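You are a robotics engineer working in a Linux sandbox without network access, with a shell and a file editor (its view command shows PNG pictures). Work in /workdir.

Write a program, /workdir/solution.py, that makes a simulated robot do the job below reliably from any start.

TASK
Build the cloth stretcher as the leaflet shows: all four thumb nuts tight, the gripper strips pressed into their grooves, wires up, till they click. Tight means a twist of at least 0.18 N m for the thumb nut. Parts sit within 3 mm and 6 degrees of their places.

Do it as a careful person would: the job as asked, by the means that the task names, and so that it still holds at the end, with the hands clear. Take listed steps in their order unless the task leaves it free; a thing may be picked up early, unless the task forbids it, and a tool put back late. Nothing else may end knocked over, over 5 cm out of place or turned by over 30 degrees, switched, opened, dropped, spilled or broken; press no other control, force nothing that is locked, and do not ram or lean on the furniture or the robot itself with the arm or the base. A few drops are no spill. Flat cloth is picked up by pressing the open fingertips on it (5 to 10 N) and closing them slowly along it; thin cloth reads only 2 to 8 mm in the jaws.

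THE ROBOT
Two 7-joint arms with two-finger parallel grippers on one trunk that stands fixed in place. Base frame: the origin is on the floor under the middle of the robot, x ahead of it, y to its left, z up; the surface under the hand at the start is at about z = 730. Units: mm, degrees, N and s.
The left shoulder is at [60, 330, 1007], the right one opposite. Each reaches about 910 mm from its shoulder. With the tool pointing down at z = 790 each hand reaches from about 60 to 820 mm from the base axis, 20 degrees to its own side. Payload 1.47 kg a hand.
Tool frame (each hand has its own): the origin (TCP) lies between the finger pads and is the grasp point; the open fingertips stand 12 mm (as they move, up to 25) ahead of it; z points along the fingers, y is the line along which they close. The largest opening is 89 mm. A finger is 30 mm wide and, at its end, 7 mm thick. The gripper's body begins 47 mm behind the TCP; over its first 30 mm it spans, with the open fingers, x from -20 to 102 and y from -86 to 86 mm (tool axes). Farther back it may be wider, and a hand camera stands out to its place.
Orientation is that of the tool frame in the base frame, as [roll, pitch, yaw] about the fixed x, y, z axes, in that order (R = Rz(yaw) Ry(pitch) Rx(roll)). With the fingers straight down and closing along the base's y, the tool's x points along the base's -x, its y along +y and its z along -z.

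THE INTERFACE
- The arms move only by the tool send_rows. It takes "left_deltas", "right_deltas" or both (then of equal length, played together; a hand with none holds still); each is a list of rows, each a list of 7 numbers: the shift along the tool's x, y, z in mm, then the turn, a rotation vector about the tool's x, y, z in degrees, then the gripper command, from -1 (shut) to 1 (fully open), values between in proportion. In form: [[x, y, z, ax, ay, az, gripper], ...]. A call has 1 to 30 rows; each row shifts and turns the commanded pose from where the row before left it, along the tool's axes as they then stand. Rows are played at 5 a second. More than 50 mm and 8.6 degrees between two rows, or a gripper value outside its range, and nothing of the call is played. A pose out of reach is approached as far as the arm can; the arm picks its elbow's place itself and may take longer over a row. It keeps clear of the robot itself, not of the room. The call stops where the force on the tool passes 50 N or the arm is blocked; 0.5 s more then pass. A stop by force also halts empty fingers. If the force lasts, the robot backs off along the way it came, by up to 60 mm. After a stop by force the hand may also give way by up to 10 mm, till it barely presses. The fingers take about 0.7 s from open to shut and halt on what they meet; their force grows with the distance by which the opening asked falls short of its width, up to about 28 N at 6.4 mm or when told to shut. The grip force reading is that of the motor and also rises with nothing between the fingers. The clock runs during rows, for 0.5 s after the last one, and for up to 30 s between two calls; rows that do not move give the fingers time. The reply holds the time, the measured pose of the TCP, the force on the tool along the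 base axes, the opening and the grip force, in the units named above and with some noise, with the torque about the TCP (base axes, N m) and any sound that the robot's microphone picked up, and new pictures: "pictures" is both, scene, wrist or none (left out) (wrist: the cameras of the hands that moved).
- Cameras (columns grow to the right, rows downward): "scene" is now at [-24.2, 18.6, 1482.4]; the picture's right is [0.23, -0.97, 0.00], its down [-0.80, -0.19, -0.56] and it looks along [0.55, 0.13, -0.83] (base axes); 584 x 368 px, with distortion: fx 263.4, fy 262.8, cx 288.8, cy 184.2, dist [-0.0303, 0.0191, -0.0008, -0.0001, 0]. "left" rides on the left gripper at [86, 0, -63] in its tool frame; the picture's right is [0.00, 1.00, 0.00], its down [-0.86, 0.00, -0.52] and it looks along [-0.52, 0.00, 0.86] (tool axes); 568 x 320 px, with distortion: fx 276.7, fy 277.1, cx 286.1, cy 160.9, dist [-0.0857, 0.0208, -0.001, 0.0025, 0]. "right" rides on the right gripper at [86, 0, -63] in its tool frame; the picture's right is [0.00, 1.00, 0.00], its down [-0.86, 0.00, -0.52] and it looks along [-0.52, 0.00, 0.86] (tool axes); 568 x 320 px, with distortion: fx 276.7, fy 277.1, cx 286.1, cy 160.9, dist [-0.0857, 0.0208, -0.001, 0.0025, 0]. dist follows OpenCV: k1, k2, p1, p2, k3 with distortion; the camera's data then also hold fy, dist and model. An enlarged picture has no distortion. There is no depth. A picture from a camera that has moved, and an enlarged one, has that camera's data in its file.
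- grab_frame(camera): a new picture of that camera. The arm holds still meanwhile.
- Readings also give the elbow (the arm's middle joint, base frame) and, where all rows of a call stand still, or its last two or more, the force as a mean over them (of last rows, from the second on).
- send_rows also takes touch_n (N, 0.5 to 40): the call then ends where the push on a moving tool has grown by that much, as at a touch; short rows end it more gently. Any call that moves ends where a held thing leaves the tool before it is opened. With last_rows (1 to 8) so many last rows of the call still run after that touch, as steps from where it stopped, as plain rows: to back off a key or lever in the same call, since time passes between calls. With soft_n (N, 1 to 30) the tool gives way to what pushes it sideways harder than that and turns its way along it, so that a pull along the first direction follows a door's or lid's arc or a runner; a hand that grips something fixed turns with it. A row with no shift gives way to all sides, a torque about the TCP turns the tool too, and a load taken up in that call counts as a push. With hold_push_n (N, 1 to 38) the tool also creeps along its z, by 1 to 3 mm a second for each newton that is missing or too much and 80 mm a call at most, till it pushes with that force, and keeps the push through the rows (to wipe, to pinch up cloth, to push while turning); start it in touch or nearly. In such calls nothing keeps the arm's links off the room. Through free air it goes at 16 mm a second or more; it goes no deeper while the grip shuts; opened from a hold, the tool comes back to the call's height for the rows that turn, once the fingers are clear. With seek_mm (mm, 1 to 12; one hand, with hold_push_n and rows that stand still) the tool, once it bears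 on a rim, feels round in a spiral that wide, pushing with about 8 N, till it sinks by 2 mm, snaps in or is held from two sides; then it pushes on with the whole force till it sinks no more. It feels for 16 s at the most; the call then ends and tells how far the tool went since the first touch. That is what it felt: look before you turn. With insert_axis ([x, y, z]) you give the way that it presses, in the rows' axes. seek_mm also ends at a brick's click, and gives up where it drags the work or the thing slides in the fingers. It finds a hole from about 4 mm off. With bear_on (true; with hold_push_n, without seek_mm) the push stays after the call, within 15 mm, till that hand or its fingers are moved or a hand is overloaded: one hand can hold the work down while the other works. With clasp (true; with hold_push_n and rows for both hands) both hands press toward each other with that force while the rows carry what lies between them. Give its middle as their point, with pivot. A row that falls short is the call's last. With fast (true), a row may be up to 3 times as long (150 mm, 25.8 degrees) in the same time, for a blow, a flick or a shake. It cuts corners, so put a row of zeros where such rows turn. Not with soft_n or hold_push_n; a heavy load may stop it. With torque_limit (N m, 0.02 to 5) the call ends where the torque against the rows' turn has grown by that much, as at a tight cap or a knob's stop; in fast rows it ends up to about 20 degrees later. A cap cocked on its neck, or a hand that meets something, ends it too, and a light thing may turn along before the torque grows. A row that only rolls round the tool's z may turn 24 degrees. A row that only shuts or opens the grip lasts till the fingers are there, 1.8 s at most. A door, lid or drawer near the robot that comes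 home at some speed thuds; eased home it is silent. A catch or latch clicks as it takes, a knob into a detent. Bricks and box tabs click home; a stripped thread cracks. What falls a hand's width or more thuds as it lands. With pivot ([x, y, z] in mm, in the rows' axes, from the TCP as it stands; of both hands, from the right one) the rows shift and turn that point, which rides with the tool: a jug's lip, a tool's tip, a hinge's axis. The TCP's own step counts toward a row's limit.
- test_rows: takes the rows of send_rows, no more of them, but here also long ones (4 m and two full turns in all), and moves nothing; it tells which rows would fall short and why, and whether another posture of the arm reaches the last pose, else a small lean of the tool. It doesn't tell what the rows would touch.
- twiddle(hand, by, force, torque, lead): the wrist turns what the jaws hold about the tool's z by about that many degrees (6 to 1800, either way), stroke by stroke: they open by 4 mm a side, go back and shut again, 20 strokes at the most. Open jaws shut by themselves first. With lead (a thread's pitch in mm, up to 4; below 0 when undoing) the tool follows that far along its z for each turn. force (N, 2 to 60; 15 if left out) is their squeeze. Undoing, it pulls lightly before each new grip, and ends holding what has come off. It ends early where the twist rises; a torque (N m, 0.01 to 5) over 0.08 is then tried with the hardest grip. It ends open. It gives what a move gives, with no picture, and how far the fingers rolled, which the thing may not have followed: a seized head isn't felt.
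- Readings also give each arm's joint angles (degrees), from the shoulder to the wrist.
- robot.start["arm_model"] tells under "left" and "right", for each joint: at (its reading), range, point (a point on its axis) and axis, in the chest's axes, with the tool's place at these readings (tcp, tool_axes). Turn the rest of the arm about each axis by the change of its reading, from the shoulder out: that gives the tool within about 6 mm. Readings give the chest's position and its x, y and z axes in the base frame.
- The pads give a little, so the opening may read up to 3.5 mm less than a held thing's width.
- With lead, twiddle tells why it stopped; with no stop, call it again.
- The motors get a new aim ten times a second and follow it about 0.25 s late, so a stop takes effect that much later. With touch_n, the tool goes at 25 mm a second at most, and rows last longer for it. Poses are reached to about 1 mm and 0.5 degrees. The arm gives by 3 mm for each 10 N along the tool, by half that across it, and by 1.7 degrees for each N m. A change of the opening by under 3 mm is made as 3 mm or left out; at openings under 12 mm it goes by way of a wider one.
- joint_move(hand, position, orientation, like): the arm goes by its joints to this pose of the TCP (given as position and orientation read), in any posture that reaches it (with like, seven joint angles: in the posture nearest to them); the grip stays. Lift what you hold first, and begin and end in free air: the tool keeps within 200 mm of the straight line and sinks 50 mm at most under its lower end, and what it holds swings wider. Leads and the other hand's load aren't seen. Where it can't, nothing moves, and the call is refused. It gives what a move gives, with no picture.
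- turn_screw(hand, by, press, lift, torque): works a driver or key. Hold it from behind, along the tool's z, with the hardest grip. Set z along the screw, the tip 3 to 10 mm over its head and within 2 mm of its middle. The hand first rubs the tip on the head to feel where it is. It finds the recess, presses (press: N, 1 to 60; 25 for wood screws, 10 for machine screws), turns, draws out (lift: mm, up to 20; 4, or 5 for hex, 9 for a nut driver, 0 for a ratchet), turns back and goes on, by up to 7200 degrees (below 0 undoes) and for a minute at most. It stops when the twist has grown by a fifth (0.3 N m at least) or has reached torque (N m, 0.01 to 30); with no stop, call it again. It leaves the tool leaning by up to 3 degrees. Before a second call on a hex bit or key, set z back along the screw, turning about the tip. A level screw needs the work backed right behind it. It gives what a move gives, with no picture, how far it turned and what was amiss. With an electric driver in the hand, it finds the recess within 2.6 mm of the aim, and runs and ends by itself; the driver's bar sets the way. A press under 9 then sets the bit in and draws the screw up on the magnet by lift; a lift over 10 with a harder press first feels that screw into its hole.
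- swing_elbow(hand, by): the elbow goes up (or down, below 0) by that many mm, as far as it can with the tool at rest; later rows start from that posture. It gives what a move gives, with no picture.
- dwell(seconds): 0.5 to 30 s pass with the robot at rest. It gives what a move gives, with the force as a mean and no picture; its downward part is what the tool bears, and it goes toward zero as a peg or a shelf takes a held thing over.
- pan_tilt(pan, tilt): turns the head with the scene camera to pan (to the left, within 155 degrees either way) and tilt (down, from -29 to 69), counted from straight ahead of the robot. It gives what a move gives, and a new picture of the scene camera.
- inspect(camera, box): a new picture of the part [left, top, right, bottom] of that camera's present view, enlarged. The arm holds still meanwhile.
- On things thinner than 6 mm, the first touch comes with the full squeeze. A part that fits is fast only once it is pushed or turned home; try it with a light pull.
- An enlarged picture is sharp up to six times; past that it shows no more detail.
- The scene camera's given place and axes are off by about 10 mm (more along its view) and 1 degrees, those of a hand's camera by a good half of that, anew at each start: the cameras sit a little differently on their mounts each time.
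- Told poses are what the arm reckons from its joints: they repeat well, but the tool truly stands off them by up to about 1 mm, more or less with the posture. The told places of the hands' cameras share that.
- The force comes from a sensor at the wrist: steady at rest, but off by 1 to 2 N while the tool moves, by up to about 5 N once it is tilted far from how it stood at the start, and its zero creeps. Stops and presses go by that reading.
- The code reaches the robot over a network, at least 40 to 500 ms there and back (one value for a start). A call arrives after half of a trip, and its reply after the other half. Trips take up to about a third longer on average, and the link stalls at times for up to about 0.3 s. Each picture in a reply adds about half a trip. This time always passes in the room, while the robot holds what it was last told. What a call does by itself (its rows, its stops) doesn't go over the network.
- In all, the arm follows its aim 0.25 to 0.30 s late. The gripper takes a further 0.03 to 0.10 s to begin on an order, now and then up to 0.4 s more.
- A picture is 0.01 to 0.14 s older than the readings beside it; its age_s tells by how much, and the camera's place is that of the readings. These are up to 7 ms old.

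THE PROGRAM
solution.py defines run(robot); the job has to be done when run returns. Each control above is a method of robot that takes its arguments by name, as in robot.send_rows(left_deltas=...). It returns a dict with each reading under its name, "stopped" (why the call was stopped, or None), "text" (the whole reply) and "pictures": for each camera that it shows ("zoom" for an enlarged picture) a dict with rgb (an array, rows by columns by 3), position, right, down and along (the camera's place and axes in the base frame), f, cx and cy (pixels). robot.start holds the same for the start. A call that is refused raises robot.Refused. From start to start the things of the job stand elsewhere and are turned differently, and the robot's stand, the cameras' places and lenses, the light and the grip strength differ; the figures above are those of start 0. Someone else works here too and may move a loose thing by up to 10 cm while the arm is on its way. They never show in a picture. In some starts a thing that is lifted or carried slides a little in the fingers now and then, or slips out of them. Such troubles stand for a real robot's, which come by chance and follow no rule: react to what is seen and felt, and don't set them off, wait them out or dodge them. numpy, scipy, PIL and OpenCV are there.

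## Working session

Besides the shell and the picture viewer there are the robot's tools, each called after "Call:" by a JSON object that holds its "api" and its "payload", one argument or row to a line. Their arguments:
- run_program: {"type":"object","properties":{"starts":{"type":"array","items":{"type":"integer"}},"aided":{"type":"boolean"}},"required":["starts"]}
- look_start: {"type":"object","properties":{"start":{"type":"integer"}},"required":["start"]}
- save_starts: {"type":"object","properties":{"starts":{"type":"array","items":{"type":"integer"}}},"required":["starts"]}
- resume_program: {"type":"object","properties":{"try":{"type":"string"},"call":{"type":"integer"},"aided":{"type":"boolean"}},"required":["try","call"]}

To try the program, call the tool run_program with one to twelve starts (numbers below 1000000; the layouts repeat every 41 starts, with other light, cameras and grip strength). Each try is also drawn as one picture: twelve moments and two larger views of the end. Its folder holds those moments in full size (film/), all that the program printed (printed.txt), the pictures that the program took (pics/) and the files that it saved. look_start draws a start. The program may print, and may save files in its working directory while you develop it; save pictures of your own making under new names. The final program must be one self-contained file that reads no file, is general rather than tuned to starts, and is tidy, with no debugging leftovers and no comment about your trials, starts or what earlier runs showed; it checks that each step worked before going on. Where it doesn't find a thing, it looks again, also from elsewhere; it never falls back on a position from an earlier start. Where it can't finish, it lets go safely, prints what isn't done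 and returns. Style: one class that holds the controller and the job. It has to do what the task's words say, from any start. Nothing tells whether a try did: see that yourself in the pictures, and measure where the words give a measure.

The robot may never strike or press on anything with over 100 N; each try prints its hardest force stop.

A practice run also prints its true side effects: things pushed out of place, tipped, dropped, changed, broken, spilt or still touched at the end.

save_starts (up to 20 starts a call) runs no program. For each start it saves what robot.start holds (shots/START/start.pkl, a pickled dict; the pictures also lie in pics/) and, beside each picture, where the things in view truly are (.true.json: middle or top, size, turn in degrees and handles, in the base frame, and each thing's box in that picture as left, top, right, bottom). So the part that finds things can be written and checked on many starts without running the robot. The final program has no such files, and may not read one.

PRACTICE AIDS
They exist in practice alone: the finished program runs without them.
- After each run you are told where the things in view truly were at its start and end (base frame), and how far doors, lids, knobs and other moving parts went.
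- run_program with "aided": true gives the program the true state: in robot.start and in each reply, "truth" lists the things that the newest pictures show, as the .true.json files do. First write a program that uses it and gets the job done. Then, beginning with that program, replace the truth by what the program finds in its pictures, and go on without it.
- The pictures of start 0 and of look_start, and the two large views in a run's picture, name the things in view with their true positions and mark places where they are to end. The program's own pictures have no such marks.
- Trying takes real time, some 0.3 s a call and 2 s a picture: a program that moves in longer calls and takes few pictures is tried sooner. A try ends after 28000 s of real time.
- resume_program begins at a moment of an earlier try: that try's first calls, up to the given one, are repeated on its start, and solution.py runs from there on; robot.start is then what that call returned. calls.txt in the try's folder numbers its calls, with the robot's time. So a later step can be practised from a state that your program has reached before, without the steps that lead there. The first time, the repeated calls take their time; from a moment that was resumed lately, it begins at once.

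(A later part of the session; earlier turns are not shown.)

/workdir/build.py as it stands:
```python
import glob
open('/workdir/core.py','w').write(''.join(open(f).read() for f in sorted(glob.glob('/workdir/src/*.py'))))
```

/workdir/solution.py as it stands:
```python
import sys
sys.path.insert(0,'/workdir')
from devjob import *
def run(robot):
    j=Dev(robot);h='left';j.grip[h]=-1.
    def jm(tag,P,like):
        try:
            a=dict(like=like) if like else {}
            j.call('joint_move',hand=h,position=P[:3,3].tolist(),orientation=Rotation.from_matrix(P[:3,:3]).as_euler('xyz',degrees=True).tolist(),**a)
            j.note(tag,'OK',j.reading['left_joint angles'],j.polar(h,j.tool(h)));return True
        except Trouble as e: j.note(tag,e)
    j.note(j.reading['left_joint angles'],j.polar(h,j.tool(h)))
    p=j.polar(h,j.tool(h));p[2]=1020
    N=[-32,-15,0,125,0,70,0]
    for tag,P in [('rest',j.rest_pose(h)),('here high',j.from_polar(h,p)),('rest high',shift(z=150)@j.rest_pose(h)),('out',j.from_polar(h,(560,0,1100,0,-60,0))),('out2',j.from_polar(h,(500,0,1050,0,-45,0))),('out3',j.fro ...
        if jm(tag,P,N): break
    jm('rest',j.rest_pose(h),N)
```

```bash
cd /workdir && cp sol_main.py solution.py && python build.py && wc -l src/*.py && cat sol_main.py && cat src/00_head.py
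```

```text
   368 src/00_head.py
   274 src/10_class.py
   209 src/20_see.py
   360 src/30_find.py
   270 src/40_pick.py
   238 src/50_build.py
    53 src/60_fasten.py
    78 src/70_run.py
  1850 total
import sys
sys.path.insert(0,'/workdir')
from devjob import *
def run(robot):
    j=Dev(robot)
    try:
        j.run();j.keep('end',[]);j.note('END','cpu',time.process_time(),'real',time.time()-j.t0)
    except Exception as e:
        j.note(traceback.format_exc());print('FAIL',e)
"""Builds the cloth stretcher: cheeks, brace, cross rails, side rails, thumb nuts, gripper strips.

Lengths are in mm, angles in degrees, poses are 4 x 4 matrices. A part's own frame has its origin in the
middle of its underside, x along its length and z up.
"""
import contextlib
import itertools
from types import SimpleNamespace as Record

import cv2
import numpy as np
from scipy.spatial.transform import Rotation

HANDS = ('left', 'right')
OTHER = {'left': 'right', 'right': 'left'}
SIDE = {'left': 1, 'right': -1}
UP = np.array([0., 0., 1.])


# ---------------------------------------------------------------- geometry

def shift(x=0., y=0., z=0.):
    pose = np.eye(4)
    pose[:3, 3] = x, y, z
    return pose


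def turn(x=0., y=0., z=0.):
    pose = np.eye(4)
    pose[:3, :3] = cv2.Rodrigues(np.radians([x, y, z], dtype=float))[0]
    return pose


def frame(axes, origin):
    pose = np.eye(4)
    pose[:3, :3], pose[:3, 3] = axes, origin
    return pose


def inverse(pose):
    return frame(pose[:3, :3].T, -pose[:3, :3].T @ pose[:3, 3])


def apply(pose, points):
    return np.asarray(points, float) @ pose[:3, :3].T + pose[:3, 3]


def rotation_of(pose):
    return np.degrees(Rotation.from_matrix(pose[:3, :3]).as_rotvec())


def heading(vector):
    return float(np.degrees(np.arctan2(vector[1], vector[0])))


def wrap(angle, period=360):
    return (angle + period / 2) % period - period / 2


def norm(vector):
    return float(np.linalg.norm(vector))


def unit(vector):
    return vector / np.maximum(np.linalg.norm(vector, axis=-1, keepdims=True), 1e-9)


def ramp(value, zero, one):
    return np.clip((value - zero) / (one - zero), 0, 1)


def angle_between(a, b):
    return float(np.degrees(np.arccos(np.clip(unit(a) @ unit(b), -1, 1))))


def swing(a, b):
    """The smallest turn that takes direction a to direction b."""
    return turn(*unit(np.cross(a, b)) * angle_between(a, b))


def apart(a, b):
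    """Distance and angle between two poses."""
    return norm(a[:3, 3] - b[:3, 3]), norm(rotation_of(inverse(a) @ b))


def nudged(pose, step):
    """The pose shifted and turned about its own origin, along its parent's axes."""
    return frame(turn(*step[3:])[:3, :3] @ pose[:3, :3], pose[:3, 3] + step[:3])


def blend(a, b, share):
    return nudged(a, share * np.r_[b[:3, 3] - a[:3, 3], rotation_of(b @ inverse(a))])


def boxes(*spans):
    """Boxes from (x0, x1, y0, y1, z0, z1), as an array of lower and upper corners."""
    return np.sort(np.array(spans, float).reshape(-1, 3, 2), axis=2).transpose(0, 2, 1)


def placed(*posed_boxes):
    """Middles, axes and half sizes of the boxes of several (pose, boxes) pairs."""
    return (np.concatenate([apply(pose, b.mean(1)) for pose, b in posed_boxes]),
            np.concatenate([np.broadcast_to(pose[:3, :3], (len(b), 3, 3)) for pose, b in posed_boxes]),
            np.concatenate([(b[:, 1] - b[:, 0]) / 2 for _, b in posed_boxes]))


def lowest(pose, spans):
    middle, axes, half = placed((pose, spans))
    return float((middle[:, 2] - (abs(axes[:, 2]) * half).sum(1)).min())


def corners(part):
    """The corners of a loose part's outer box."""
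    return apply(part.pose, list(itertools.product(*zip(part.shape.bulk.min((0, 1)), part.shape.bulk.max((0, 1))))))


def gap(first, second, far=60.):
    """The least separation between two sets of placed boxes; below 0 where they overlap."""
    (ca, ra, ha), (cb, rb, hb) = first, second
    ea, eb = (np.einsum('nij,nj->ni', abs(r), h) for r, h in ((ra, ha), (rb, hb)))
    i, j = np.nonzero((abs(ca[:, None] - cb) - ea[:, None] - eb).max(2) < far)
    if not len(i):
        return far
    a, b = ra[i].transpose(0, 2, 1), rb[j].transpose(0, 2, 1)
    axes = np.concatenate([a, b, unit(np.cross(a[:, :, None], b[:, None]).reshape(-1, 9, 3))], axis=1)
    span = (abs(axes @ ra[i]) @ ha[i, :, None] + abs(axes @ rb[j]) @ hb[j, :, None])[..., 0]
    free = abs(axes @ (cb[j] - ca[i])[..., None])[..., 0] - span
    return min(far, float(np.where(span > 1e-3, free, -1e3).max(1).min()))


def hidden(points, eye, solids):
    """Which points lie behind one of the placed boxes, seen from the eye."""
    middle, axes, half = solids
    start = np.einsum('bi,bij->bj', eye - middle, axes)
    ray = (points - eye) @ axes
    ray = np.where(abs(ray) < 1e-6, 1e-6, ray)
    half = (half - .2)[:, None]
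    low, high = (-half - start[:, None]) / ray, (half - start[:, None]) / ray
    enter, leave = np.minimum(low, high).max(2), np.maximum(low, high).min(2)
    return ((enter < leave) & (enter < 1) & (leave > 0)).any(0)


# ---------------------------------------------------------------- the kit and the gripper

def make_shape(size, colour, solid, rings=(), posts=(), round_body=False):
    """A part's model: boxes, rings (x, z, radius, facing, rim) and upright posts (x, z0, z1, radius)."""
    points, tangents, weights = [np.zeros((0, 3))], [np.zeros((0, 3))], [np.zeros(0)]
    for box, axis in itertools.product([] if round_body else solid, range(3)):
        u, v = (axis + 1) % 3, (axis + 2) % 3
        length = box[1, axis] - box[0, axis]
        count = int(np.clip(length / 2, 3, 10 + length / 9))
        for a, b in itertools.product(box[:, u], box[:, v]):
            line = np.zeros((count, 3))
            line[:, axis], line[:, u], line[:, v] = box[0, axis] + length * (np.arange(count) + .5) / count, a, b
            filled = 0
            for du, dv in itertools.product((-.05, .05), repeat=2):
                probe = (line + du * np.eye(3)[u] + dv * np.eye(3)[v])[:, None]
                filled = filled + ((probe > solid[:, 0]) & (probe < solid[:, 1])).all(2).any(1)
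            line = line[filled == 1]
            points.append(line)
            tangents.append(np.tile(np.eye(3)[axis], (len(line), 1)))
            weights.append(np.ones(len(line)))
    bulk = solid
    if posts and not round_body:
        bulk = np.concatenate([solid, boxes(*[(x - r, x + r, -r, r, z0, z1) for x, z0, z1, r in posts])])
    if round_body:
        bulk = boxes((-size[0] / 2, size[0] / 2, -size[1] / 2, size[1] / 2, 0, size[2]))
    return Record(size=np.array(size, float), colour=colour, solid=solid, bulk=bulk, rings=rings, posts=posts,
                  points=np.concatenate(points), tangents=np.concatenate(tangents), middle=np.array([0, 0, size[2] / 2]))


def rail_boxes(lap_low, lap_high):
    return boxes((-81.5, 81.5, -18, 18, 0, 13), (-81.5, 81.5, 8.5, 18, 13, 18), (-81.5, 81.5, -18, -8.5, 13, 18),
                 *[(s * 70.6, s * 81.5, -8.5, 8.5, 13, 18) for s in (-1, 1)],
                 *[(s * 81.5, s * 118, -18, 18, lap_low, lap_high) for s in (-1, 1)])


def holes(low, high):
    return [(x, z, 3.45, facing, False) for x in (-100, 100) for z, facing in ((low, -1), (high, 1))]


SHAPES = {
    'base': make_shape((260, 260, 18), 'pale', boxes(
        (-130, 130, -130, 130, 0, 8), (-130, 130, -90.5, 90.5, 8, 18),
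        *[(-130, 130, s * 109.5, s * 130, 8, 18) for s in (-1, 1)],
        *[(s * 115.5, s * 130, t * 90.5, t * 109.5, 8, 18) for s in (-1, 1) for t in (-1, 1)])),
    'cheek': make_shape((230, 18, 70), 'brown', boxes(
        (-115, 115, -9, 9, 0, 28.5), *[(s * 8.5, s * 115, -9, 9, 28.5, 70) for s in (-1, 1)]),
        rings=[(x, 100, 2.3, 1, False) for x in (-100, 100)], posts=[(x, 70, 100, 3) for x in (-100, 100)]),
    'brace': make_shape((250, 16, 36), 'pale', boxes(
        (-125, 125, -8, 8, 18.2, 36), (-90.5, 90.5, -8, 8, 0, 18.2), *[(s * 109.8, s * 125, -8, 8, 0, 18.2) for s in (-1, 1)])),
    'cross rail': make_shape((236, 36, 18), 'pale', rail_boxes(0, 9), rings=holes(0, 9)),
    'side rail': make_shape((236, 36, 18), 'brown', rail_boxes(9, 18), rings=holes(9, 18)),
    'nut': make_shape((26, 26, 14), 'black', boxes(
        (-8.3, 8.3, -8.3, 8.3, 4, 13), (-11, 11, -4.5, 4.5, 4, 13), (-4.5, 4.5, -11, 11, 4, 13), (-6, 6, -6, 6, 1, 4)),
        rings=[(0, 13.8, 12.3, 1, True), (0, 3.3, 12.3, -1, True), (0, 0, 9.2, -1, True), (0, 13.2, 3.3, 1, False), (0, .8, 3.3, -1, False)],
        posts=[(0, 3, 14, 12.8)], round_body=True),
    'strip': make_shape((140, 16, 13), 'grey', boxes((-70, 70, -8, 8, 0, 13))),
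    'mat': make_shape((350, 900, 8), 'blue', boxes((-175, 175, -450, 450, 0, 8))),
}
STANDS = (-178, -232)
CHEEK_STANDS = boxes(*[(x - 13, x + 13, y + s * 9.5, y + s * 16, 8, 20) for x in (-80, 80) for y in STANDS for s in (-1, 1)])

# The leaflet in a frame at the middle of its foot: its bulk, and spots on it with and without a drawing.
LEAFLET = boxes(*[(.53 * z - 4, 195, -214, 214, z, z + 34) for z in range(0, 270, 34)])
DRAWN = apply(turn(y=28), [(0, y, z) for z, row in ((222, (151, 51, -50, -150)), (134, (151, 51, -50)), (52, (100, -100))) for y in row])
BLANK = apply(turn(y=28), [(0, y, z) for z, row in ((222, (100, 0, -100)), (180, (151, 51, -50)), (134, (100, 0, -150)),
                                                    (52, (170, 30, -40, -160))) for y in row])

# The leaflet's steps: each kind of part with its places in the base's frame, whose x runs along the slots.
PLACES = {
    'cheek': [shift(0, y, 8) for y in (100, -100)],
    'brace': [shift(0, 0, 18.7) @ turn(z=90)],
    'cross rail': [shift(x, 0, 78) @ turn(z=90) for x in (100, -100)],
    'side rail': [shift(0, y, 78) for y in (100, -100)],
    'nut': [shift(x, y, 96) for x in (100, -100) for y in (100, -100)],
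    'strip': [shift(x, 0, 90.5) @ turn(z=90) for x in (100, -100)] + [shift(0, y, 90.5) for y in (100, -100)],
}
FINISHED = boxes((-130, 130, -130, 130, 0, 18), (-118, 118, -118, 118, 18, 110))

# How each kind is held: spots along it and heights of the fingertips over its underside. How it goes in: its slope, and as heights
# over its place, where it enters, meets the rim that sets its ends, is levelled and may be let go. Last, the kinds that take it.
HOLDS = {kind: Record(spots=spots, heights=heights, slope=slope, depth=depth, rim=rim, level=level, home=home, seats=seats)
         for kind, spots, heights, slope, (depth, rim, level, home), seats in (
    ('cheek', (-26, 26, -55, 55), (35,), 1.6, (10, 10, 4.5, 2.5), ()),
    ('brace', (0, -28, 28, -55, 55), (15, 10, 22), 1.6, (60, 18, 12.5, 2.5), ('cheek',)),
    ('cross rail', (0, -25, 25, -55, 55), (3, 6, 9), 1.6, (30, 30, 21, 2.5), ('cheek',)),
    ('side rail', (0, -25, 25, -55, 55), (3, 6, 9), 1.6, (21, 21, 4.5, 2.5), ('cheek',)),
    ('nut', (0,), (2.5, 4.5, 7, 10), 0, (12, 12, 12, 9), ('cheek',)),
    ('strip', (0, -20, 20, -40, 40), (7, 3), .9, (5.5, 5.5, 4.5, 3.6), ('cross rail', 'side rail')))}

THREAD_PITCH, TIGHT, HARDEST_PRESS = 1., .3, 36.
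WIRY = .016
OPEN = 89.
WRIST_BACK, WRIST_OUT = 247., 76.
UPPER_ARM, FOREARM, FOREARM_KINK = 297.7, 351.2, 12.75
REST_JOINTS = [-55, -15, 0, 125, 0, 70, 0]
GIVE = np.array([.15, .15, .3, 1.7, 1.7, 1.7])
FINGERS_DOWN = turn(x=180)


def elbow_for(wrist):
    """Where the raised elbow is for a wrist; both from the shoulder."""
    along = unit(wrist)
    out = min((UPPER_ARM ** 2 - FOREARM ** 2 + wrist @ wrist) / (2 * norm(wrist)), UPPER_ARM)
    return out * along + unit(UP - along[2] * along) * np.sqrt(max(UPPER_ARM ** 2 - out ** 2, 0))


def limb(start, end):
    """The pose and box of an arm's link between two points."""
    return shift(*start) @ swing(UP + 1e-6, end - start), boxes((-45, 45, -45, 45, 0, norm(end - start)))


def fingertip(width):
    """How far the fingertips stand ahead of the TCP at this opening."""
    return float(np.sqrt(54.7 ** 2 - (width / 2 - 9) ** 2)) - 29.8


def gripper_boxes(width):
    """Two boxes for the fingers' ends, then the rest of the hand with its camera and the wrist."""
    inner, tip = width / 2, fingertip(width)
    spans = [(-16, 16, s * inner, s * (inner + 7), tip - 42, tip) for s in (-1, 1)]
    for s in (-1, 1):
        spans += [(-10, 10, s * inner, s * (inner + 14), tip - 42, tip - 8),
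                  (-15, 15, s * min(inner, 14), s * (inner + 20), -47, tip - 34),
                  (-8, 8, s * 20, s * (55 + .36 * width), -88, tip - 52)]
    return boxes(*spans, (-28, 28, -53, 53, -90, -46), (-40, 40, -53, 53, -160, -90), (-58, -30, -18, 18, -120, -80),
                 (30, 114, -22, 22, -125, -58), (-60, 60, -60, 60, -300, -160))


def outline(shape, eye):
    """Points and tangents of the edges that may show from the eye, in the part's frame."""
    points, tangents = [shape.points], [shape.tangents]
    for x, z, radius, facing, rim in shape.rings:
        angles = np.linspace(0, 2 * np.pi, 40 if rim else 14, endpoint=False)
        out = np.c_[np.cos(angles), np.sin(angles), 0 * angles]
        ring = radius * out + (x, 0, z)
        seen = ((eye[2] - z) * facing > 0) | (rim & (((eye - ring) * out).sum(1) > 0))
        points.append(ring[seen])
        tangents.append(np.cross(UP, out)[seen])
    for x, low, high, radius in shape.posts:
        sight = eye - (x, 0, (low + high) / 2)
        if norm(sight[:2]) > max(1.5 * radius, .2 * abs(sight[2])):
            out = unit(sight * (1, 1, 0))
            back = radius / norm(sight[:2])
            for s in (-1, 1):
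                side = back * out + s * np.sqrt(1 - back ** 2) * np.cross(UP, out)
                points.append(radius * side + (x, 0, 0) + np.linspace(low + 2, high - 2, int((high - low) / 2.5))[:, None] * UP)
                tangents.append(np.tile(UP, (len(points[-1]), 1)))
    return np.concatenate(points), np.concatenate(tangents)


# ---------------------------------------------------------------- pictures

def told_camera(picture):
    u, _, v = np.linalg.svd(np.array([picture['right'], picture['down'], picture['along']], float).T)
    return frame(u @ v, picture['position'])


def project(picture, points):
    """Pixels of points given in the camera's frame; those behind or far beside it land far outside."""
    x, y = np.clip(points[..., :2] / np.maximum(points[..., 2:], 1e-3), -2, 2).reshape(-1, 2).T
    if 'dist' in picture:
        k1, k2, p1, p2, k3 = picture['dist']
        r2 = x * x + y * y
        radial = 1 + r2 * (k1 + r2 * (k2 + r2 * k3))
        x, y = x * radial + 2 * p1 * x * y + p2 * (r2 + 2 * x * x), y * radial + p1 * (r2 + 2 * y * y) + 2 * p2 * x * y
    pixels = np.c_[x * picture['f'] + picture['cx'], y * picture.get('fy', picture['f']) + picture['cy']]
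    return np.where(points[..., 2:] > 5, pixels.reshape(points.shape[:-1] + (2,)), -1e4)


def within(picture, pixels, margin=3):
    height, width = picture['rgb'].shape[:2]
    return ((pixels > margin - .5) & (pixels < (width - .5 - margin, height - .5 - margin))).all(-1)


def sample(image, pixels):
    return cv2.remap(image, pixels.astype(np.float32), None, cv2.INTER_LINEAR, borderMode=cv2.BORDER_REPLICATE)


def silhouette(picture, camera, solids):
    """1 where one of the placed boxes shows in the picture, else 0."""
    mask = np.zeros(picture['rgb'].shape[:2], np.uint8)
    signs = np.array(list(itertools.product((-1, 1), repeat=3)))
    for middle, axes, half in zip(*solids):
        corners = apply(inverse(camera), middle + (signs * half) @ axes.T)
        if corners[:, 2].min() > 10:
            cv2.fillConvexPoly(mask, cv2.convexHull(project(picture, corners).clip(-5000, 5000).astype(np.int32)), 1)
    return mask


def bar_matches(image, length, width, pitch):
    """The best match of a bar, brighter than its surroundings, at each cell of a map, and its heading."""
    rows, columns = image.shape
    side = int(np.hypot(rows, columns))
    long, wide, band = (2 * int(size / pitch / 2) + 1 for size in (length, width, 7))
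    best, headings = np.full(image.shape, -1, np.float32), np.zeros(image.shape, np.float32)
    for angle in np.linspace(0, 180, 2 if length == width < 50 else 45, endpoint=False):
        warp = cv2.getRotationMatrix2D((columns / 2, rows / 2), angle, 1)
        warp[:, 2] += (side - columns) / 2, (side - rows) / 2
        turned = cv2.warpAffine(image, warp, (side, side))
        inside, flank, cap = (cv2.blur(turned, size) for size in ((long, wide), (long, band), (band, wide)))
        match = inside.copy()
        for beside, size, axis in ((flank, wide, 0), (cap, long, 1)):
            one, other = (np.roll(beside, s * ((size + band) // 2 + int(7 / pitch)), axis) for s in (-1, 1))
            match -= .12 * (one + other) + .22 * np.maximum(one, other)
        match = cv2.warpAffine(match, warp, (columns, rows), flags=cv2.INTER_LINEAR | cv2.WARP_INVERSE_MAP)
        headings[match > best] = angle
        best = np.maximum(best, match)
    return best, headings


def edges_near(view, pixels, normals, reach):
    """Offsets and strengths of the colour edges along each normal, within reach pixels."""
    level = int(np.clip(np.ceil(np.log2(reach / 16)), 0, 4))
    if level not in view.cache:
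        view.cache[level] = cv2.GaussianBlur(view.picture['rgb'].astype(np.float32), (0, 0), .8 * 1.6 ** level)
    step = .6 * 1.7 ** level
    offsets = step * np.arange(-int(reach / step) - 2, int(reach / step) + 3)
    line = pixels[:, None] + offsets[:, None] * normals[:, None]
    aside = (normals[:, ::-1] * (1, -1))[:, None] * 1.2 * 1.5 ** level
    profile = sum(sample(view.cache[level], line + k * aside) for k in (-1, 0, 1)) / 3
    slope = np.linalg.norm(profile[:, 2:] - profile[:, :-2], axis=2)
    before, middle, after = slope[:, :-2], slope[:, 1:-1], slope[:, 2:]
    peak = (middle >= before) & (middle > after)
    fine = .5 * (before - after) / np.minimum(before - 2 * middle + after, -1e-9)
    return offsets[2:-2] + step * np.where(peak, fine, 0), peak * middle / (np.linalg.norm(profile[:, 2:-2], axis=2) + 70), step
```

```bash
cd /workdir && cat src/10_class.py
```

```text
class Trouble(Exception):
    """A step did not work out; the job looks again and retries."""


class StretcherJob:

    def __init__(self, robot):
        self.robot = robot
        self.reading = dict(robot.start)
        self.shoulder = {hand: np.array(robot.start['chest position']) + np.array(robot.start['arm_model'][hand]['point'][1])
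                         for hand in HANDS}
        self.grip = {hand: 1. for hand in HANDS}
        self.held = {hand: None for hand in HANDS}
        self.aim = {hand: self.tool(hand) for hand in HANDS}
        self.unloaded = {hand: self.wrench(hand) for hand in HANDS}
        self.told_mount = {'scene': np.eye(4)}
        self.mount = {camera: Record(pose=np.eye(4), kind='error') for camera in (*HANDS, 'scene')}
        self.white = {}
        self.base = self.mat = None
        self.parts = []
        self.fixtures = []
        self.mirages = []
        self.setbacks = []
        self.dead_ends = []
        self.scene_pose = None
        self.table = 730.
        self.parked = {hand: placed(*self.whole_arm(hand, self.rest_pose(hand), 25)) for hand in HANDS}

    # ------------------------------------------------------------ readings and rows

    def call(self, control, **arguments):
        try:
            reply = getattr(self.robot, control)(**arguments)
        except self.robot.Refused as refusal:
            raise Trouble(f'{control} was refused: {refusal}')
        self.reading.update(reply)
        if 'hand' in arguments:
            self.aim[arguments['hand']] = self.tool(arguments['hand'])
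        return reply

    def tool(self, hand):
        axes = Rotation.from_euler('xyz', self.reading[hand + '_orientation'], degrees=True).as_matrix()
        return frame(axes, self.reading[hand + '_position'])

    def width(self, hand):
        return self.reading[hand + '_grip_width']

    def wrench(self, hand):
        return np.r_[self.reading[hand + '_ft_force'], self.reading[hand + '_torque']]

    def load(self, hand):
        """Force and torque on the tool beyond those it last had in free air."""
        return self.wrench(hand) - self.unloaded[hand]

    def still(self, hand, count=1):
        return [[0.] * 6 + [self.grip[hand]]] * count

    def rows(self, hand, path, pace, ease=True):
        """Rows along a list of poses, with at most pace (mm, degrees) in each."""
        marks = np.r_[0, np.cumsum([max(np.divide(apart(a, b), pace)) + 1e-9 for a, b in zip(path, path[1:])])]
        count = int(np.ceil(marks[-1] + (1 if ease and marks[-1] > .5 else 0)))
        steps = np.ones(count)
        if ease and count > 2:
            steps[[0, -1]] = .5
        rows, last = [], path[0]
        for mark in np.cumsum(steps) / steps.sum() * marks[-1]:
            k = min(np.searchsorted(marks, mark), len(path) - 1)
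            pose = blend(path[k - 1], path[k], (mark - marks[k - 1]) / (marks[k] - marks[k - 1]))
            step = inverse(last) @ pose
            rows.append([*step[:3, 3].tolist(), *rotation_of(step).tolist(), self.grip[hand]])
            last = pose
        return rows

    def send(self, hand, rows, **options):
        for first in range(0, len(rows), 30):
            reply = self.call('send_rows', **{hand + '_deltas': rows[first:first + 30]}, **options)
            self.follow(hand, rows[first:first + 30], reply['stopped'], options.get('fast'))
            if reply['stopped']:
                break
        self.check_load(hand)
        return reply

    def follow(self, hand, rows, stopped, in_air):
        """Keeps track of the commanded pose, which the arm meets only roughly and leaves under a load."""
        if in_air and not stopped:
            self.unloaded[hand] = self.wrench(hand)
        felt, poses = nudged(self.tool(hand), -GIVE * self.load(hand)), [self.aim[hand]]
        for row in rows:
            start, end = poses[-1], poses[-1] @ shift(*row[:3]) @ turn(*row[3:6])
            poses += [blend(start, end, share) for share in ((.25, .5, .75, 1) if stopped else (1,))]
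        told = min(poses, key=lambda pose: norm((pose - felt)[:3, 3])) if stopped else poses[-1]
        shares = ramp(np.array(apart(told, felt)), np.array([.7, .35]), np.array([1.5, .75]))
        self.aim[hand] = blend(told, felt, np.repeat(.3 + .7 * shares, 3))

    def line(self, hand, goal, pace=(25, 6), **options):
        """A straight move; returns the reply."""
        return self.send(hand, self.rows(hand, [self.aim[hand], goal], pace) + self.still(hand), **options)

    def set_jaws(self, hand, width):
        self.grip[hand] = float(np.clip(2 * width / OPEN - 1, -1, 1))
        return self.send(hand, self.still(hand))

    # ------------------------------------------------------------ reach and clearance

    def polar(self, hand, pose):
        """Radius and bearing from the shoulder, height, lean (two numbers) and the wrist's twist."""
        out = pose[:3, 3] - self.shoulder[hand]
        local = turn(z=-heading(out)) @ pose
        lean = swing(-UP, local[:3, 2])
        return np.r_[norm(out[:2]), heading(out), pose[2, 3], rotation_of(lean)[:2], heading((inverse(lean) @ local)[:3, 0])]

    def from_polar(self, hand, polar):
        radius, bearing, height, lean_x, lean_y, twist = polar
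        return (shift(*self.shoulder[hand][:2], height) @ turn(z=bearing) @ shift(radius)
                @ turn(lean_x, lean_y) @ turn(z=twist) @ FINGERS_DOWN)

    def wrist(self, hand, pose):
        """Where the wrist is, from the shoulder."""
        along = pose[:3, 2]
        out = pose[:3, 3] - WRIST_BACK * along - self.shoulder[hand]
        bent = unit(out * (1, 1, 0)) + .5 * UP
        return out - WRIST_OUT * unit(bent - along * (bent @ along))

    def wrist_bend(self, hand, pose):
        """How far the tool is bent down and sideways from the forearm, as sines, with the elbow up."""
        wrist = self.wrist(hand, pose)
        forearm = wrist - elbow_for(wrist)
        level = unit(wrist * (1, 1, 0))
        slope = np.arctan2(forearm[2], forearm @ level) - np.radians(FOREARM_KINK)
        return pose[:3, 2] @ (np.sin(slope) * level - np.cos(slope) * UP), pose[:3, 2] @ (-level[1], level[0], 0)

    def strain(self, hand, pose, twist_limit=150):
        """0 for an easy pose, rising to 1 at the limits of the arm, infinite beyond. Poses that have failed cost more."""
        extension, twist = norm(self.wrist(hand, pose)), abs(self.polar(hand, pose)[5])
        ahead = pose[0, 3] - WRIST_BACK * pose[0, 2]
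        shares = (extension - 590) / 52, (215 - extension) / 65, (twist - twist_limit + 40) / 40, (230 - ahead) / 90
        if max(shares) > 1:
            return np.inf
        down, sideways = self.wrist_bend(hand, pose)
        failures = sum(other == hand and (np.array(apart(pose, failed)) < (70, 10)).all() for other, failed in self.dead_ends)
        return sum(max(share, 0) ** 2 for share in shares) + ramp(down, .3, 0) * (.5 + 4 * abs(sideways)) + 2.5 * failures

    def pose_of(self, part, tools=None):
        """Where a part is in the robot's frame; it may be loose, in a hand or on the base."""
        if part.carrier in HANDS:
            return (tools[part.carrier] if tools else self.tool(part.carrier)) @ part.pose
        return self.base.pose @ part.pose if part.carrier == 'base' else part.pose

    def obstacles(self, without=(), extra=()):
        things = [(self.pose_of(part), part.shape.bulk + (0 if part.sure else np.array([[-2], [2]]))) for part in self.parts
                  if part.carrier not in HANDS and not any(part is other for other in without)]
        floor = boxes((-2000, 2000, -2000, 2000, self.table - 100, self.table))
        return placed((np.eye(4), floor), *things, *extra, *[(f.pose, f.boxes) for f in self.fixtures])

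    def elbow(self, hand, pose):
        if pose is None:
            return np.array(self.reading[hand + '_elbow'])
        return self.shoulder[hand] + elbow_for(self.wrist(hand, pose))

    def arm(self, hand, pose=None, room=0.):
        """The hand, the forearm and the load as (pose, boxes) pairs, with room around them; as they stand if no pose is given."""
        elbow, pose, load = self.elbow(hand, pose), self.tool(hand) if pose is None else pose, self.held[hand]
        limbs = [(pose, gripper_boxes(self.width(hand))), limb(pose[:3, 3] - WRIST_BACK * pose[:3, 2], elbow)]
        limbs += [(pose @ load.pose, load.shape.bulk)] if load else []
        return [(where, spans + [[-room], [room]]) for where, spans in limbs]

    def whole_arm(self, hand, pose=None, room=0.):
        """The same with the upper arm and the column under the shoulder."""
        shoulder = self.shoulder[hand]
        limbs = limb(shoulder, self.elbow(hand, pose)), limb(shoulder, shoulder - 260 * UP)
        return self.arm(hand, pose, room) + [(where, spans + [[-room - 15], [room + 15]]) for where, spans in limbs]

    def clearance(self, hand, pose, obstacles):
        """How far the arm and its load keep from the obstacles."""
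        return gap(placed(*self.arm(hand, pose)), obstacles)

    # ------------------------------------------------------------ travel

    def within_reach(self, hand, polar):
        """The polar pose drawn in or pushed out till the arm reaches it."""
        polar = polar.copy()
        for _ in range(60):
            extension = norm(self.wrist(hand, self.from_polar(hand, polar)))
            if 160 < extension < 640:
                break
            polar[0] += -3 if extension > 400 else 3
        return polar

    def route(self, hand, start, goal):
        """Legs of a free path: straight over if possible, else up, across and down."""
        obstacles = self.obstacles(extra=self.whole_arm(OTHER[hand], room=10))
        a, b = self.polar(hand, start), self.polar(hand, goal)
        last_joint = SIDE[hand] * self.reading[hand + '_joint angles'][6]
        a[5] = last_joint + wrap(a[5] - last_joint)
        ends = [self.clearance(hand, pose, obstacles) for pose in (start, goal)]
        best = None
        for height in (None, *np.arange(max(a[2], b[2]), self.table + 420, 25)):
            corners = [a, b] if height is None else [a, np.r_[a[:2], height, a[3:]], np.r_[b[:2], height, b[3:]], b]
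            legs = []
            for p, q in zip(corners, corners[1:]):
                count = int(np.ceil(max(np.abs(q - p) / (15, 1.5, 15, 4, 4, 6))))
                if count:
                    legs.append([self.from_polar(hand, self.within_reach(hand, p + (q - p) * k / count)) for k in range(count + 1)])
            if not legs:
                return [[start, goal]]
            legs[0][0], legs[-1][-1] = start, goal
            worst = 0
            for pose in itertools.chain(*legs):
                wanted = min(22, *[end - 2 + .15 * norm(pose[:3, 3] - p[:3, 3]) for end, p in zip(ends, (start, goal))])
                worst = max(worst, wanted - self.clearance(hand, pose, obstacles))
            if worst <= 0:
                return legs
            if best is None or worst < best[0] - 1:
                best = worst, legs
        return best[1] if best[0] < 14 else None

    def travel(self, hand, goal, optional=False):
        """Takes the hand to a pose through free air. Toward an optional goal it goes as far as it gets."""
        if goal is None:
            raise Trouble(f'the {hand} hand has no free place to go')
        for attempt in range(1 if optional else 4):
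            if attempt == 2 or self.wound_up(hand, goal):
                self.unwind(hand)
            legs = self.route(hand, self.aim[hand], goal)
            if legs:
                rows = [row for leg in legs for row in self.rows(hand, leg, (45, 14) if self.held[hand] else (65, 20))]
                stopped = self.send(hand, rows + self.still(hand), fast=True)['stopped']
                if (np.array(apart(self.tool(hand), goal)) < (2.5, 1.2)).all():
                    return
                if stopped and 'force' in stopped:
                    self.give_up(hand, goal, f'the {hand} hand met something on its way')
        if not optional:
            self.give_up(hand, goal, f'the {hand} hand does not reach its goal')

    def give_up(self, hand, pose, why):
        self.dead_ends.append((hand, pose))
        raise Trouble(why)

    def check_load(self, hand):
        part = self.held[hand]
        if part and self.width(hand) < part.grasp.width - 6:
            self.held[hand] = None
            self.parts = [other for other in self.parts if other is not part]
            raise Trouble(f'the {part.kind} slipped out of the fingers')

    def wound_up(self, hand, goal):
        """Whether the arm has twisted toward its joints' ends, or carries its elbow too far aside for this goal."""
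        joints = np.array(self.reading[hand + '_joint angles'])
        aside = norm(self.elbow(hand, None) - self.elbow(hand, self.tool(hand)))
        straight = self.wrist_bend(hand, goal)[0] < .35
        return abs(joints[[0, 2, 4]]).max() > 140 or aside > (70 if straight else 220)

    def rest_pose(self, hand):
        return self.from_polar(hand, (330, 55 * SIDE[hand], self.table + 290, 0, 0, 0))

    def park(self, hand):
        if apart(self.tool(hand), self.rest_pose(hand))[0] > 10:
            self.travel(hand, self.rest_pose(hand))

    def unwind(self, hand):
        """Brings the arm from any posture to its rest, elbow up; a flipped wrist gets there by way of a stretched one."""
        def by_joints(pose):
            angles = Rotation.from_matrix(pose[:3, :3]).as_euler('xyz', degrees=True)
            with contextlib.suppress(Trouble):
                return self.call('joint_move', hand=hand, position=pose[:3, 3].tolist(), orientation=angles.tolist(), like=REST_JOINTS)

        self.back_off(hand, shift(z=max(0, self.table + 290 - self.tool(hand)[2, 3])) @ self.tool(hand), (45, 8))
        for bearing in (10, -20, 40):
            if by_joints(self.rest_pose(hand)):
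                break
            by_joints(self.from_polar(hand, (600, bearing * SIDE[hand], self.table + 420, 0, -80, 0)))
        self.send(hand, self.still(hand))
```

```bash
cd /workdir && cat src/20_see.py
```

```text
    # ------------------------------------------------------------ taking pictures

    def snap(self, camera, box=None, station=None):
        """A view: a picture with the poses of the hands. Views from one stand share a station."""
        if box is None:
            picture = self.call('grab_frame', camera=camera)['pictures'][camera]
        else:
            picture = self.call('inspect', camera=camera, box=[int(round(edge)) for edge in box])['pictures']['zoom']
        tools = {hand: self.tool(hand) for hand in HANDS}
        stand = told_camera(picture)
        if camera in HANDS:
            self.told_mount.setdefault(camera, inverse(tools[camera]) @ stand)
            stand = tools[camera] = stand @ inverse(self.told_mount[camera])
        else:
            self.scene_pose = stand
        limbs = [pair for hand in HANDS if hand != camera for pair in self.limbs(hand)]
        return Record(picture=picture, camera=camera, stand=stand, tools=tools, limbs=limbs, cache={},
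                      widths={hand: self.width(hand) for hand in HANDS}, station=station or Record(pose=np.eye(4), kind='error'))

    def limbs(self, hand):
        """The forearm and the upper arm, as they may hide things."""
        elbow = self.elbow(hand, None)
        links = limb(apply(self.tool(hand), (0, 0, -WRIST_BACK)), elbow), limb(elbow, self.shoulder[hand])
        return [(where, spans + [[-25], [25]]) for where, spans in links]

    def lens(self, camera):
        """A camera's pose on its hand, as told and then corrected."""
        return self.told_mount[camera] @ self.mount[camera].pose

    def camera_of(self, view, steady=False):
        """The camera's pose; steady leaves out the arm's error, which a held part shares."""
        return view.stand @ (np.eye(4) if steady else view.station.pose) @ self.lens(view.camera)

    def zoom_on(self, camera, points, margin=8., station=None, most=6.):
        """An enlarged view of the place of these points, or None if they are out of sight."""
        lens = self.robot.start['pictures'][camera]
        height, width = lens['rgb'].shape[:2]
        pose = (self.tool(camera) if camera in HANDS else self.scene_pose) @ self.lens(camera)
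        local = apply(inverse(pose), np.reshape(points, (-1, 3)))
        pixels = project(lens, local)
        seen = within(lens, pixels, -60)
        if not within(lens, pixels).any():
            return None
        room = margin * lens['f'] / local[seen, 2].min()
        low, high = np.maximum(pixels[seen].min(0) - room, 0), np.minimum(pixels[seen].max(0) + room, (width, height))
        size = np.array([width, height]) * min(1, max(1 / most, *(high - low) / (width, height)))
        corner = np.clip((low + high - size) / 2, 0, (width, height) - size)
        return self.snap(camera, np.r_[corner, corner + size], station)

    def tiles(self, camera):
        """The camera's whole view as four enlarged pictures."""
        height, width = self.robot.start['pictures'][camera]['rgb'].shape[:2]
        station = Record(pose=np.eye(4), kind='error')
        return [self.snap(camera, np.array([x, y, x + .53, y + .53]) * (width, height, width, height), station)
                for x in (0, .47) for y in (0, .47)]

    def viewpoint(self, hand, target, distance, toward=UP, twist=None, across=None, aims=None, beside=()):
        """The best pose from which the hand's camera sees the target: from about the direction toward, or along one of the aims."""
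        mount, now = self.lens(hand), self.polar(hand, self.tool(hand))
        bearing = heading(target - self.shoulder[hand])
        if aims is None:
            aims = [unit(toward)] + [(turn(z=a) @ turn(y=tilt))[:3, 2] for tilt in (14, 28, 42) for a in range(0, 360, 45)]
            aims = [(aim, angle_between(aim, toward) / 12) for aim in aims]
        options = []
        for (aim, cost), roll in itertools.product(aims, range(-150, 151, 15)):
            axes = swing(-UP, -aim) @ turn(z=bearing + roll - 90) @ FINGERS_DOWN
            pose = frame(axes[:3, :3], target + distance * aim) @ inverse(mount)
            polar = self.polar(hand, pose)
            cost += self.strain(hand, pose) + ((lean / 34) ** 4 if (lean := norm(polar[3:5])) < 52 else np.inf)
            cost += abs(polar[5] - now[5]) / 150 if twist is None else abs(polar[5] - twist) / 20
            if across is not None:
                cost += 3 * (1 - (axes[:3, 0] @ across) ** 2)
            options.append((cost, len(options), pose))
        obstacles, room = self.obstacles(), self.obstacles(extra=beside or self.whole_arm(OTHER[hand], self.rest_pose(OTHER[hand]), 10))
        for cost, _, pose in sorted(options):
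            eye = (pose @ mount)[:3, 3]
            if cost < np.inf and self.clearance(hand, pose, room) > 25 and not hidden(
                    (target + 45 * unit(eye - target))[None], eye, obstacles)[0]:
                return Record(pose=pose, cost=cost, hand=hand)
        return Record(pose=None, cost=np.inf, hand=hand)

    # ------------------------------------------------------------ fitting models to pictures

    def visible(self, view, part, others):
        """The part's edge points and tangents that show in the view, in the robot's frame."""
        pose = self.pose_of(part, view.tools)
        camera = self.camera_of(view, part.carrier == view.camera)
        points, tangents = outline(part.shape, apply(inverse(pose), camera[:3, 3]))
        points, tangents = apply(pose, points), tangents @ pose[:3, :3].T
        keep = within(view.picture, project(view.picture, apply(inverse(camera), points)), 4)
        keep &= abs((unit(points - camera[:3, 3]) * tangents).sum(1)) < .97
        solids = [(self.pose_of(other, view.tools), other.shape.solid if other is part else other.shape.bulk) for other in others]
        solids += [(view.tools[hand], gripper_boxes(view.widths[hand])[:8 if hand == view.camera else 13] + [[-1.5, 0, -1], [1.5, 0, 1.5]])
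                   for hand in HANDS]
        if keep.any():
            keep[keep] = ~hidden(points[keep], camera[:3, 3], placed(*solids, *view.limbs))
        return points[keep], tangents[keep], camera

    def bystanders(self, parts):
        """These parts and the known ones near enough to hide them."""
        return parts + [other for other in self.parts if not any(other is part for part in parts) and other.sure
                        and (other.carrier in HANDS or any(apart(self.pose_of(other), self.pose_of(part))[0] < 300 for part in parts))]

    def fit(self, views, parts, free, reaches=(5, 3, 1.8, 1, .7)):
        """Moves the free frames, given as (frame, six sigmas), till the parts' edges lie on those in the views.

        Returns the share of each part's visible edge points that found an edge, and their number.
        """
        others = self.bystanders(parts)
        slots = {id(thing): 6 * k for k, (thing, _) in enumerate(free)}
        sigma = np.concatenate([np.array(s, float) for _, s in free] + [[]])
        moved = np.concatenate([np.r_[thing.pose[:3, 3], rotation_of(thing.pose)] * (thing.kind == 'error') for thing, _ in free] + [[]])
        for reach in reaches:
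            tracks = [self.track(view, part, others, reach, slots) for view in views for part in parts]
            tracks = [track for track in tracks if track]
            step = np.zeros(len(sigma))
            for narrow in (.7, .45, .3):
                normal, pull = np.diag(sigma ** -2.), -moved / sigma ** 2
                for track in tracks:
                    miss = track.offsets - (track.jacobian @ step[track.columns])[:, None]
                    spread = max(narrow * reach * track.scale, .8)
                    likely = np.minimum(track.strengths, .08) ** .7 * np.exp(-.5 * (miss / spread) ** 2)
                    pick = np.arange(len(miss)), likely.argmax(1)
                    track.miss, track.strength = miss[pick], track.strengths[pick]
                    weight = np.clip(track.strength / .03 - .15, 0, 1) / (1 + (2 * track.miss / spread) ** 2) ** 2
                    weight = weight / (.8 + .3 * track.scale + .3 * spread) ** 2
                    weighted = track.jacobian.T * weight
                    normal[np.ix_(track.columns, track.columns)] += weighted @ track.jacobian
                    pull[track.columns] += weighted @ track.offsets[pick]
                step = np.linalg.solve(normal, pull) if len(sigma) else step
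            moved += step
            for thing, _ in free:
                thing.pose = nudged(thing.pose, step[slots[id(thing)]:][:6])
        results = []
        for part in parts:
            hits = np.concatenate([np.clip(t.strength / .015 - .4, 0, 1) * (abs(t.miss) < .7 + .35 * t.scale)
                                   for t in tracks if t.part is part] + [[]])
            results.append(Record(share=hits.sum() / max(len(hits), 1), count=len(hits), evidence=(hits - .4).sum()))
        return results

    def search(self, views, part, axes, sigma):
        """Tries many steps of a part, of about sigma along and round these axes, and takes the best by edges and colour."""
        basis = np.kron(np.eye(2), axes) * sigma
        others, reach = self.bystanders([part]), 2 * max(sigma[:3]) + 3
        tracks = [track for view in views if (track := self.track(view, part, others, reach, {id(part): 0}))]
        borders = [self.colour_border(track) for track in tracks]
        chance, best = np.random.default_rng(0), np.zeros((1, 6))
        for spread, blur in ((1, 3), (.4, 1.8), (.2, 1.2), (.1, .8)):
            steps = np.repeat(best, 1200 // len(best), 0)
            steps = np.r_[best, steps + spread * chance.standard_normal(steps.shape)]
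            score = -(steps ** 2).sum(1) * (1 + .005 * sum(len(track.strengths) for track in tracks))
            for track, border in zip(tracks, borders):
                width = max(blur * track.scale / track.pitch, 1)
                edges = cv2.GaussianBlur(ramp(track.strengths, .005, .07) ** .7, (0, 1), width, borderType=cv2.BORDER_CONSTANT)
                profile = (np.tanh(2.5 * width * edges) + 1.5 * border).astype(np.float32)
                across = np.float32(track.jacobian @ basis / track.pitch) @ np.float32(steps.T) + (profile.shape[1] - 1) / 2
                down = np.repeat(np.arange(len(profile), dtype=np.float32)[:, None], len(steps), 1)
                score += cv2.remap(profile, across, down, cv2.INTER_LINEAR).sum(0)
            best = steps[np.argsort(-score)[:30]]
        part.pose = nudged(part.pose, basis @ best[0])
        return score.max() / max(1, sum(len(track.strengths) for track in tracks))

    def colour_border(self, track):
        """How well the part's colour ends at each offset from the points of its silhouette."""
        view, part, count = track.view, track.part, track.strengths.shape[1]
        mask = silhouette(view.picture, track.camera, placed((self.pose_of(part, view.tools), part.shape.solid)))
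        before, after = (np.float32(sample(mask, (track.pixels + s * 3 * track.scale * track.normals)[:, None])) for s in (-1, 1))
        line = track.pixels[:, None] + track.pitch * (np.arange(count) - (count - 1) / 2)[:, None] * track.normals[:, None]
        half = int(5 * track.scale / track.pitch) + 1
        colour = sample(self.colours(view)[part.shape.colour], line)
        return (before - after) * cv2.filter2D(colour, -1, np.r_[np.ones(half), 0, -np.ones(half)][None] / half, borderType=cv2.BORDER_REPLICATE)

    def track(self, view, part, others, reach, slots):
        """The picture's edges near a part's edge points, and how those points move with the free frames."""
        points, tangents, camera = self.visible(view, part, others)
        if len(points) < 3:
            return None
        local = apply(inverse(camera), points)
        pixels = project(view.picture, local)
        slopes = np.stack([project(view.picture, local + .1 * axis) - pixels for axis in camera[:3, :3]], 2) * 10
        normals = unit((slopes @ tangents[..., None])[..., 0])[:, ::-1] * (1, -1)
        gradient = (normals[:, None] @ slopes)[:, 0]
        scale = view.picture['f'] / np.median(local[:, 2])
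        offsets, strengths, pitch = edges_near(view, pixels, normals, max(3., 1.3 * reach * scale))
        pose, own = self.pose_of(part, view.tools), part.carrier == view.camera
        chain = [(part, pose, 1), (self.mount[view.camera], camera, -1)]
        if not own:
            chain.append((view.station, view.stand @ view.station.pose, -1))
        if part.carrier == 'base':
            chain.append((self.base, self.base.pose, 1))
        columns, blocks = [], [np.zeros((len(points), 0))]
        for thing, where, sign in chain:
            if id(thing) in slots:
                axes = where[:3, :3] @ thing.pose[:3, :3].T
                columns += range(slots[id(thing)], slots[id(thing)] + 6)
                blocks += [sign * gradient @ axes, sign * np.radians(np.cross(points - where[:3, 3], gradient) @ axes)]
        return Record(part=part, view=view, camera=camera, pixels=pixels, normals=normals, offsets=offsets, strengths=strengths,
                      scale=scale, pitch=pitch, columns=np.array(columns, int), jacobian=np.concatenate(blocks, axis=1))

    @staticmethod
    def stations(views, sigma=(.4, .4, .4, .05, .05, .05), but_last=True):
        """The arm's small errors at each stand, as free frames; the last stand is the reference."""
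        found = list({id(view.station): view.station for view in views}.values())
        return [(station, sigma) for station in (found[:-1] if but_last else found)]

    @staticmethod
    def new_part(kind, pose):
        return Record(kind=kind, shape=SHAPES[kind], pose=pose, carrier=None, sure=False, fast=False, place=None, score=1.)
```

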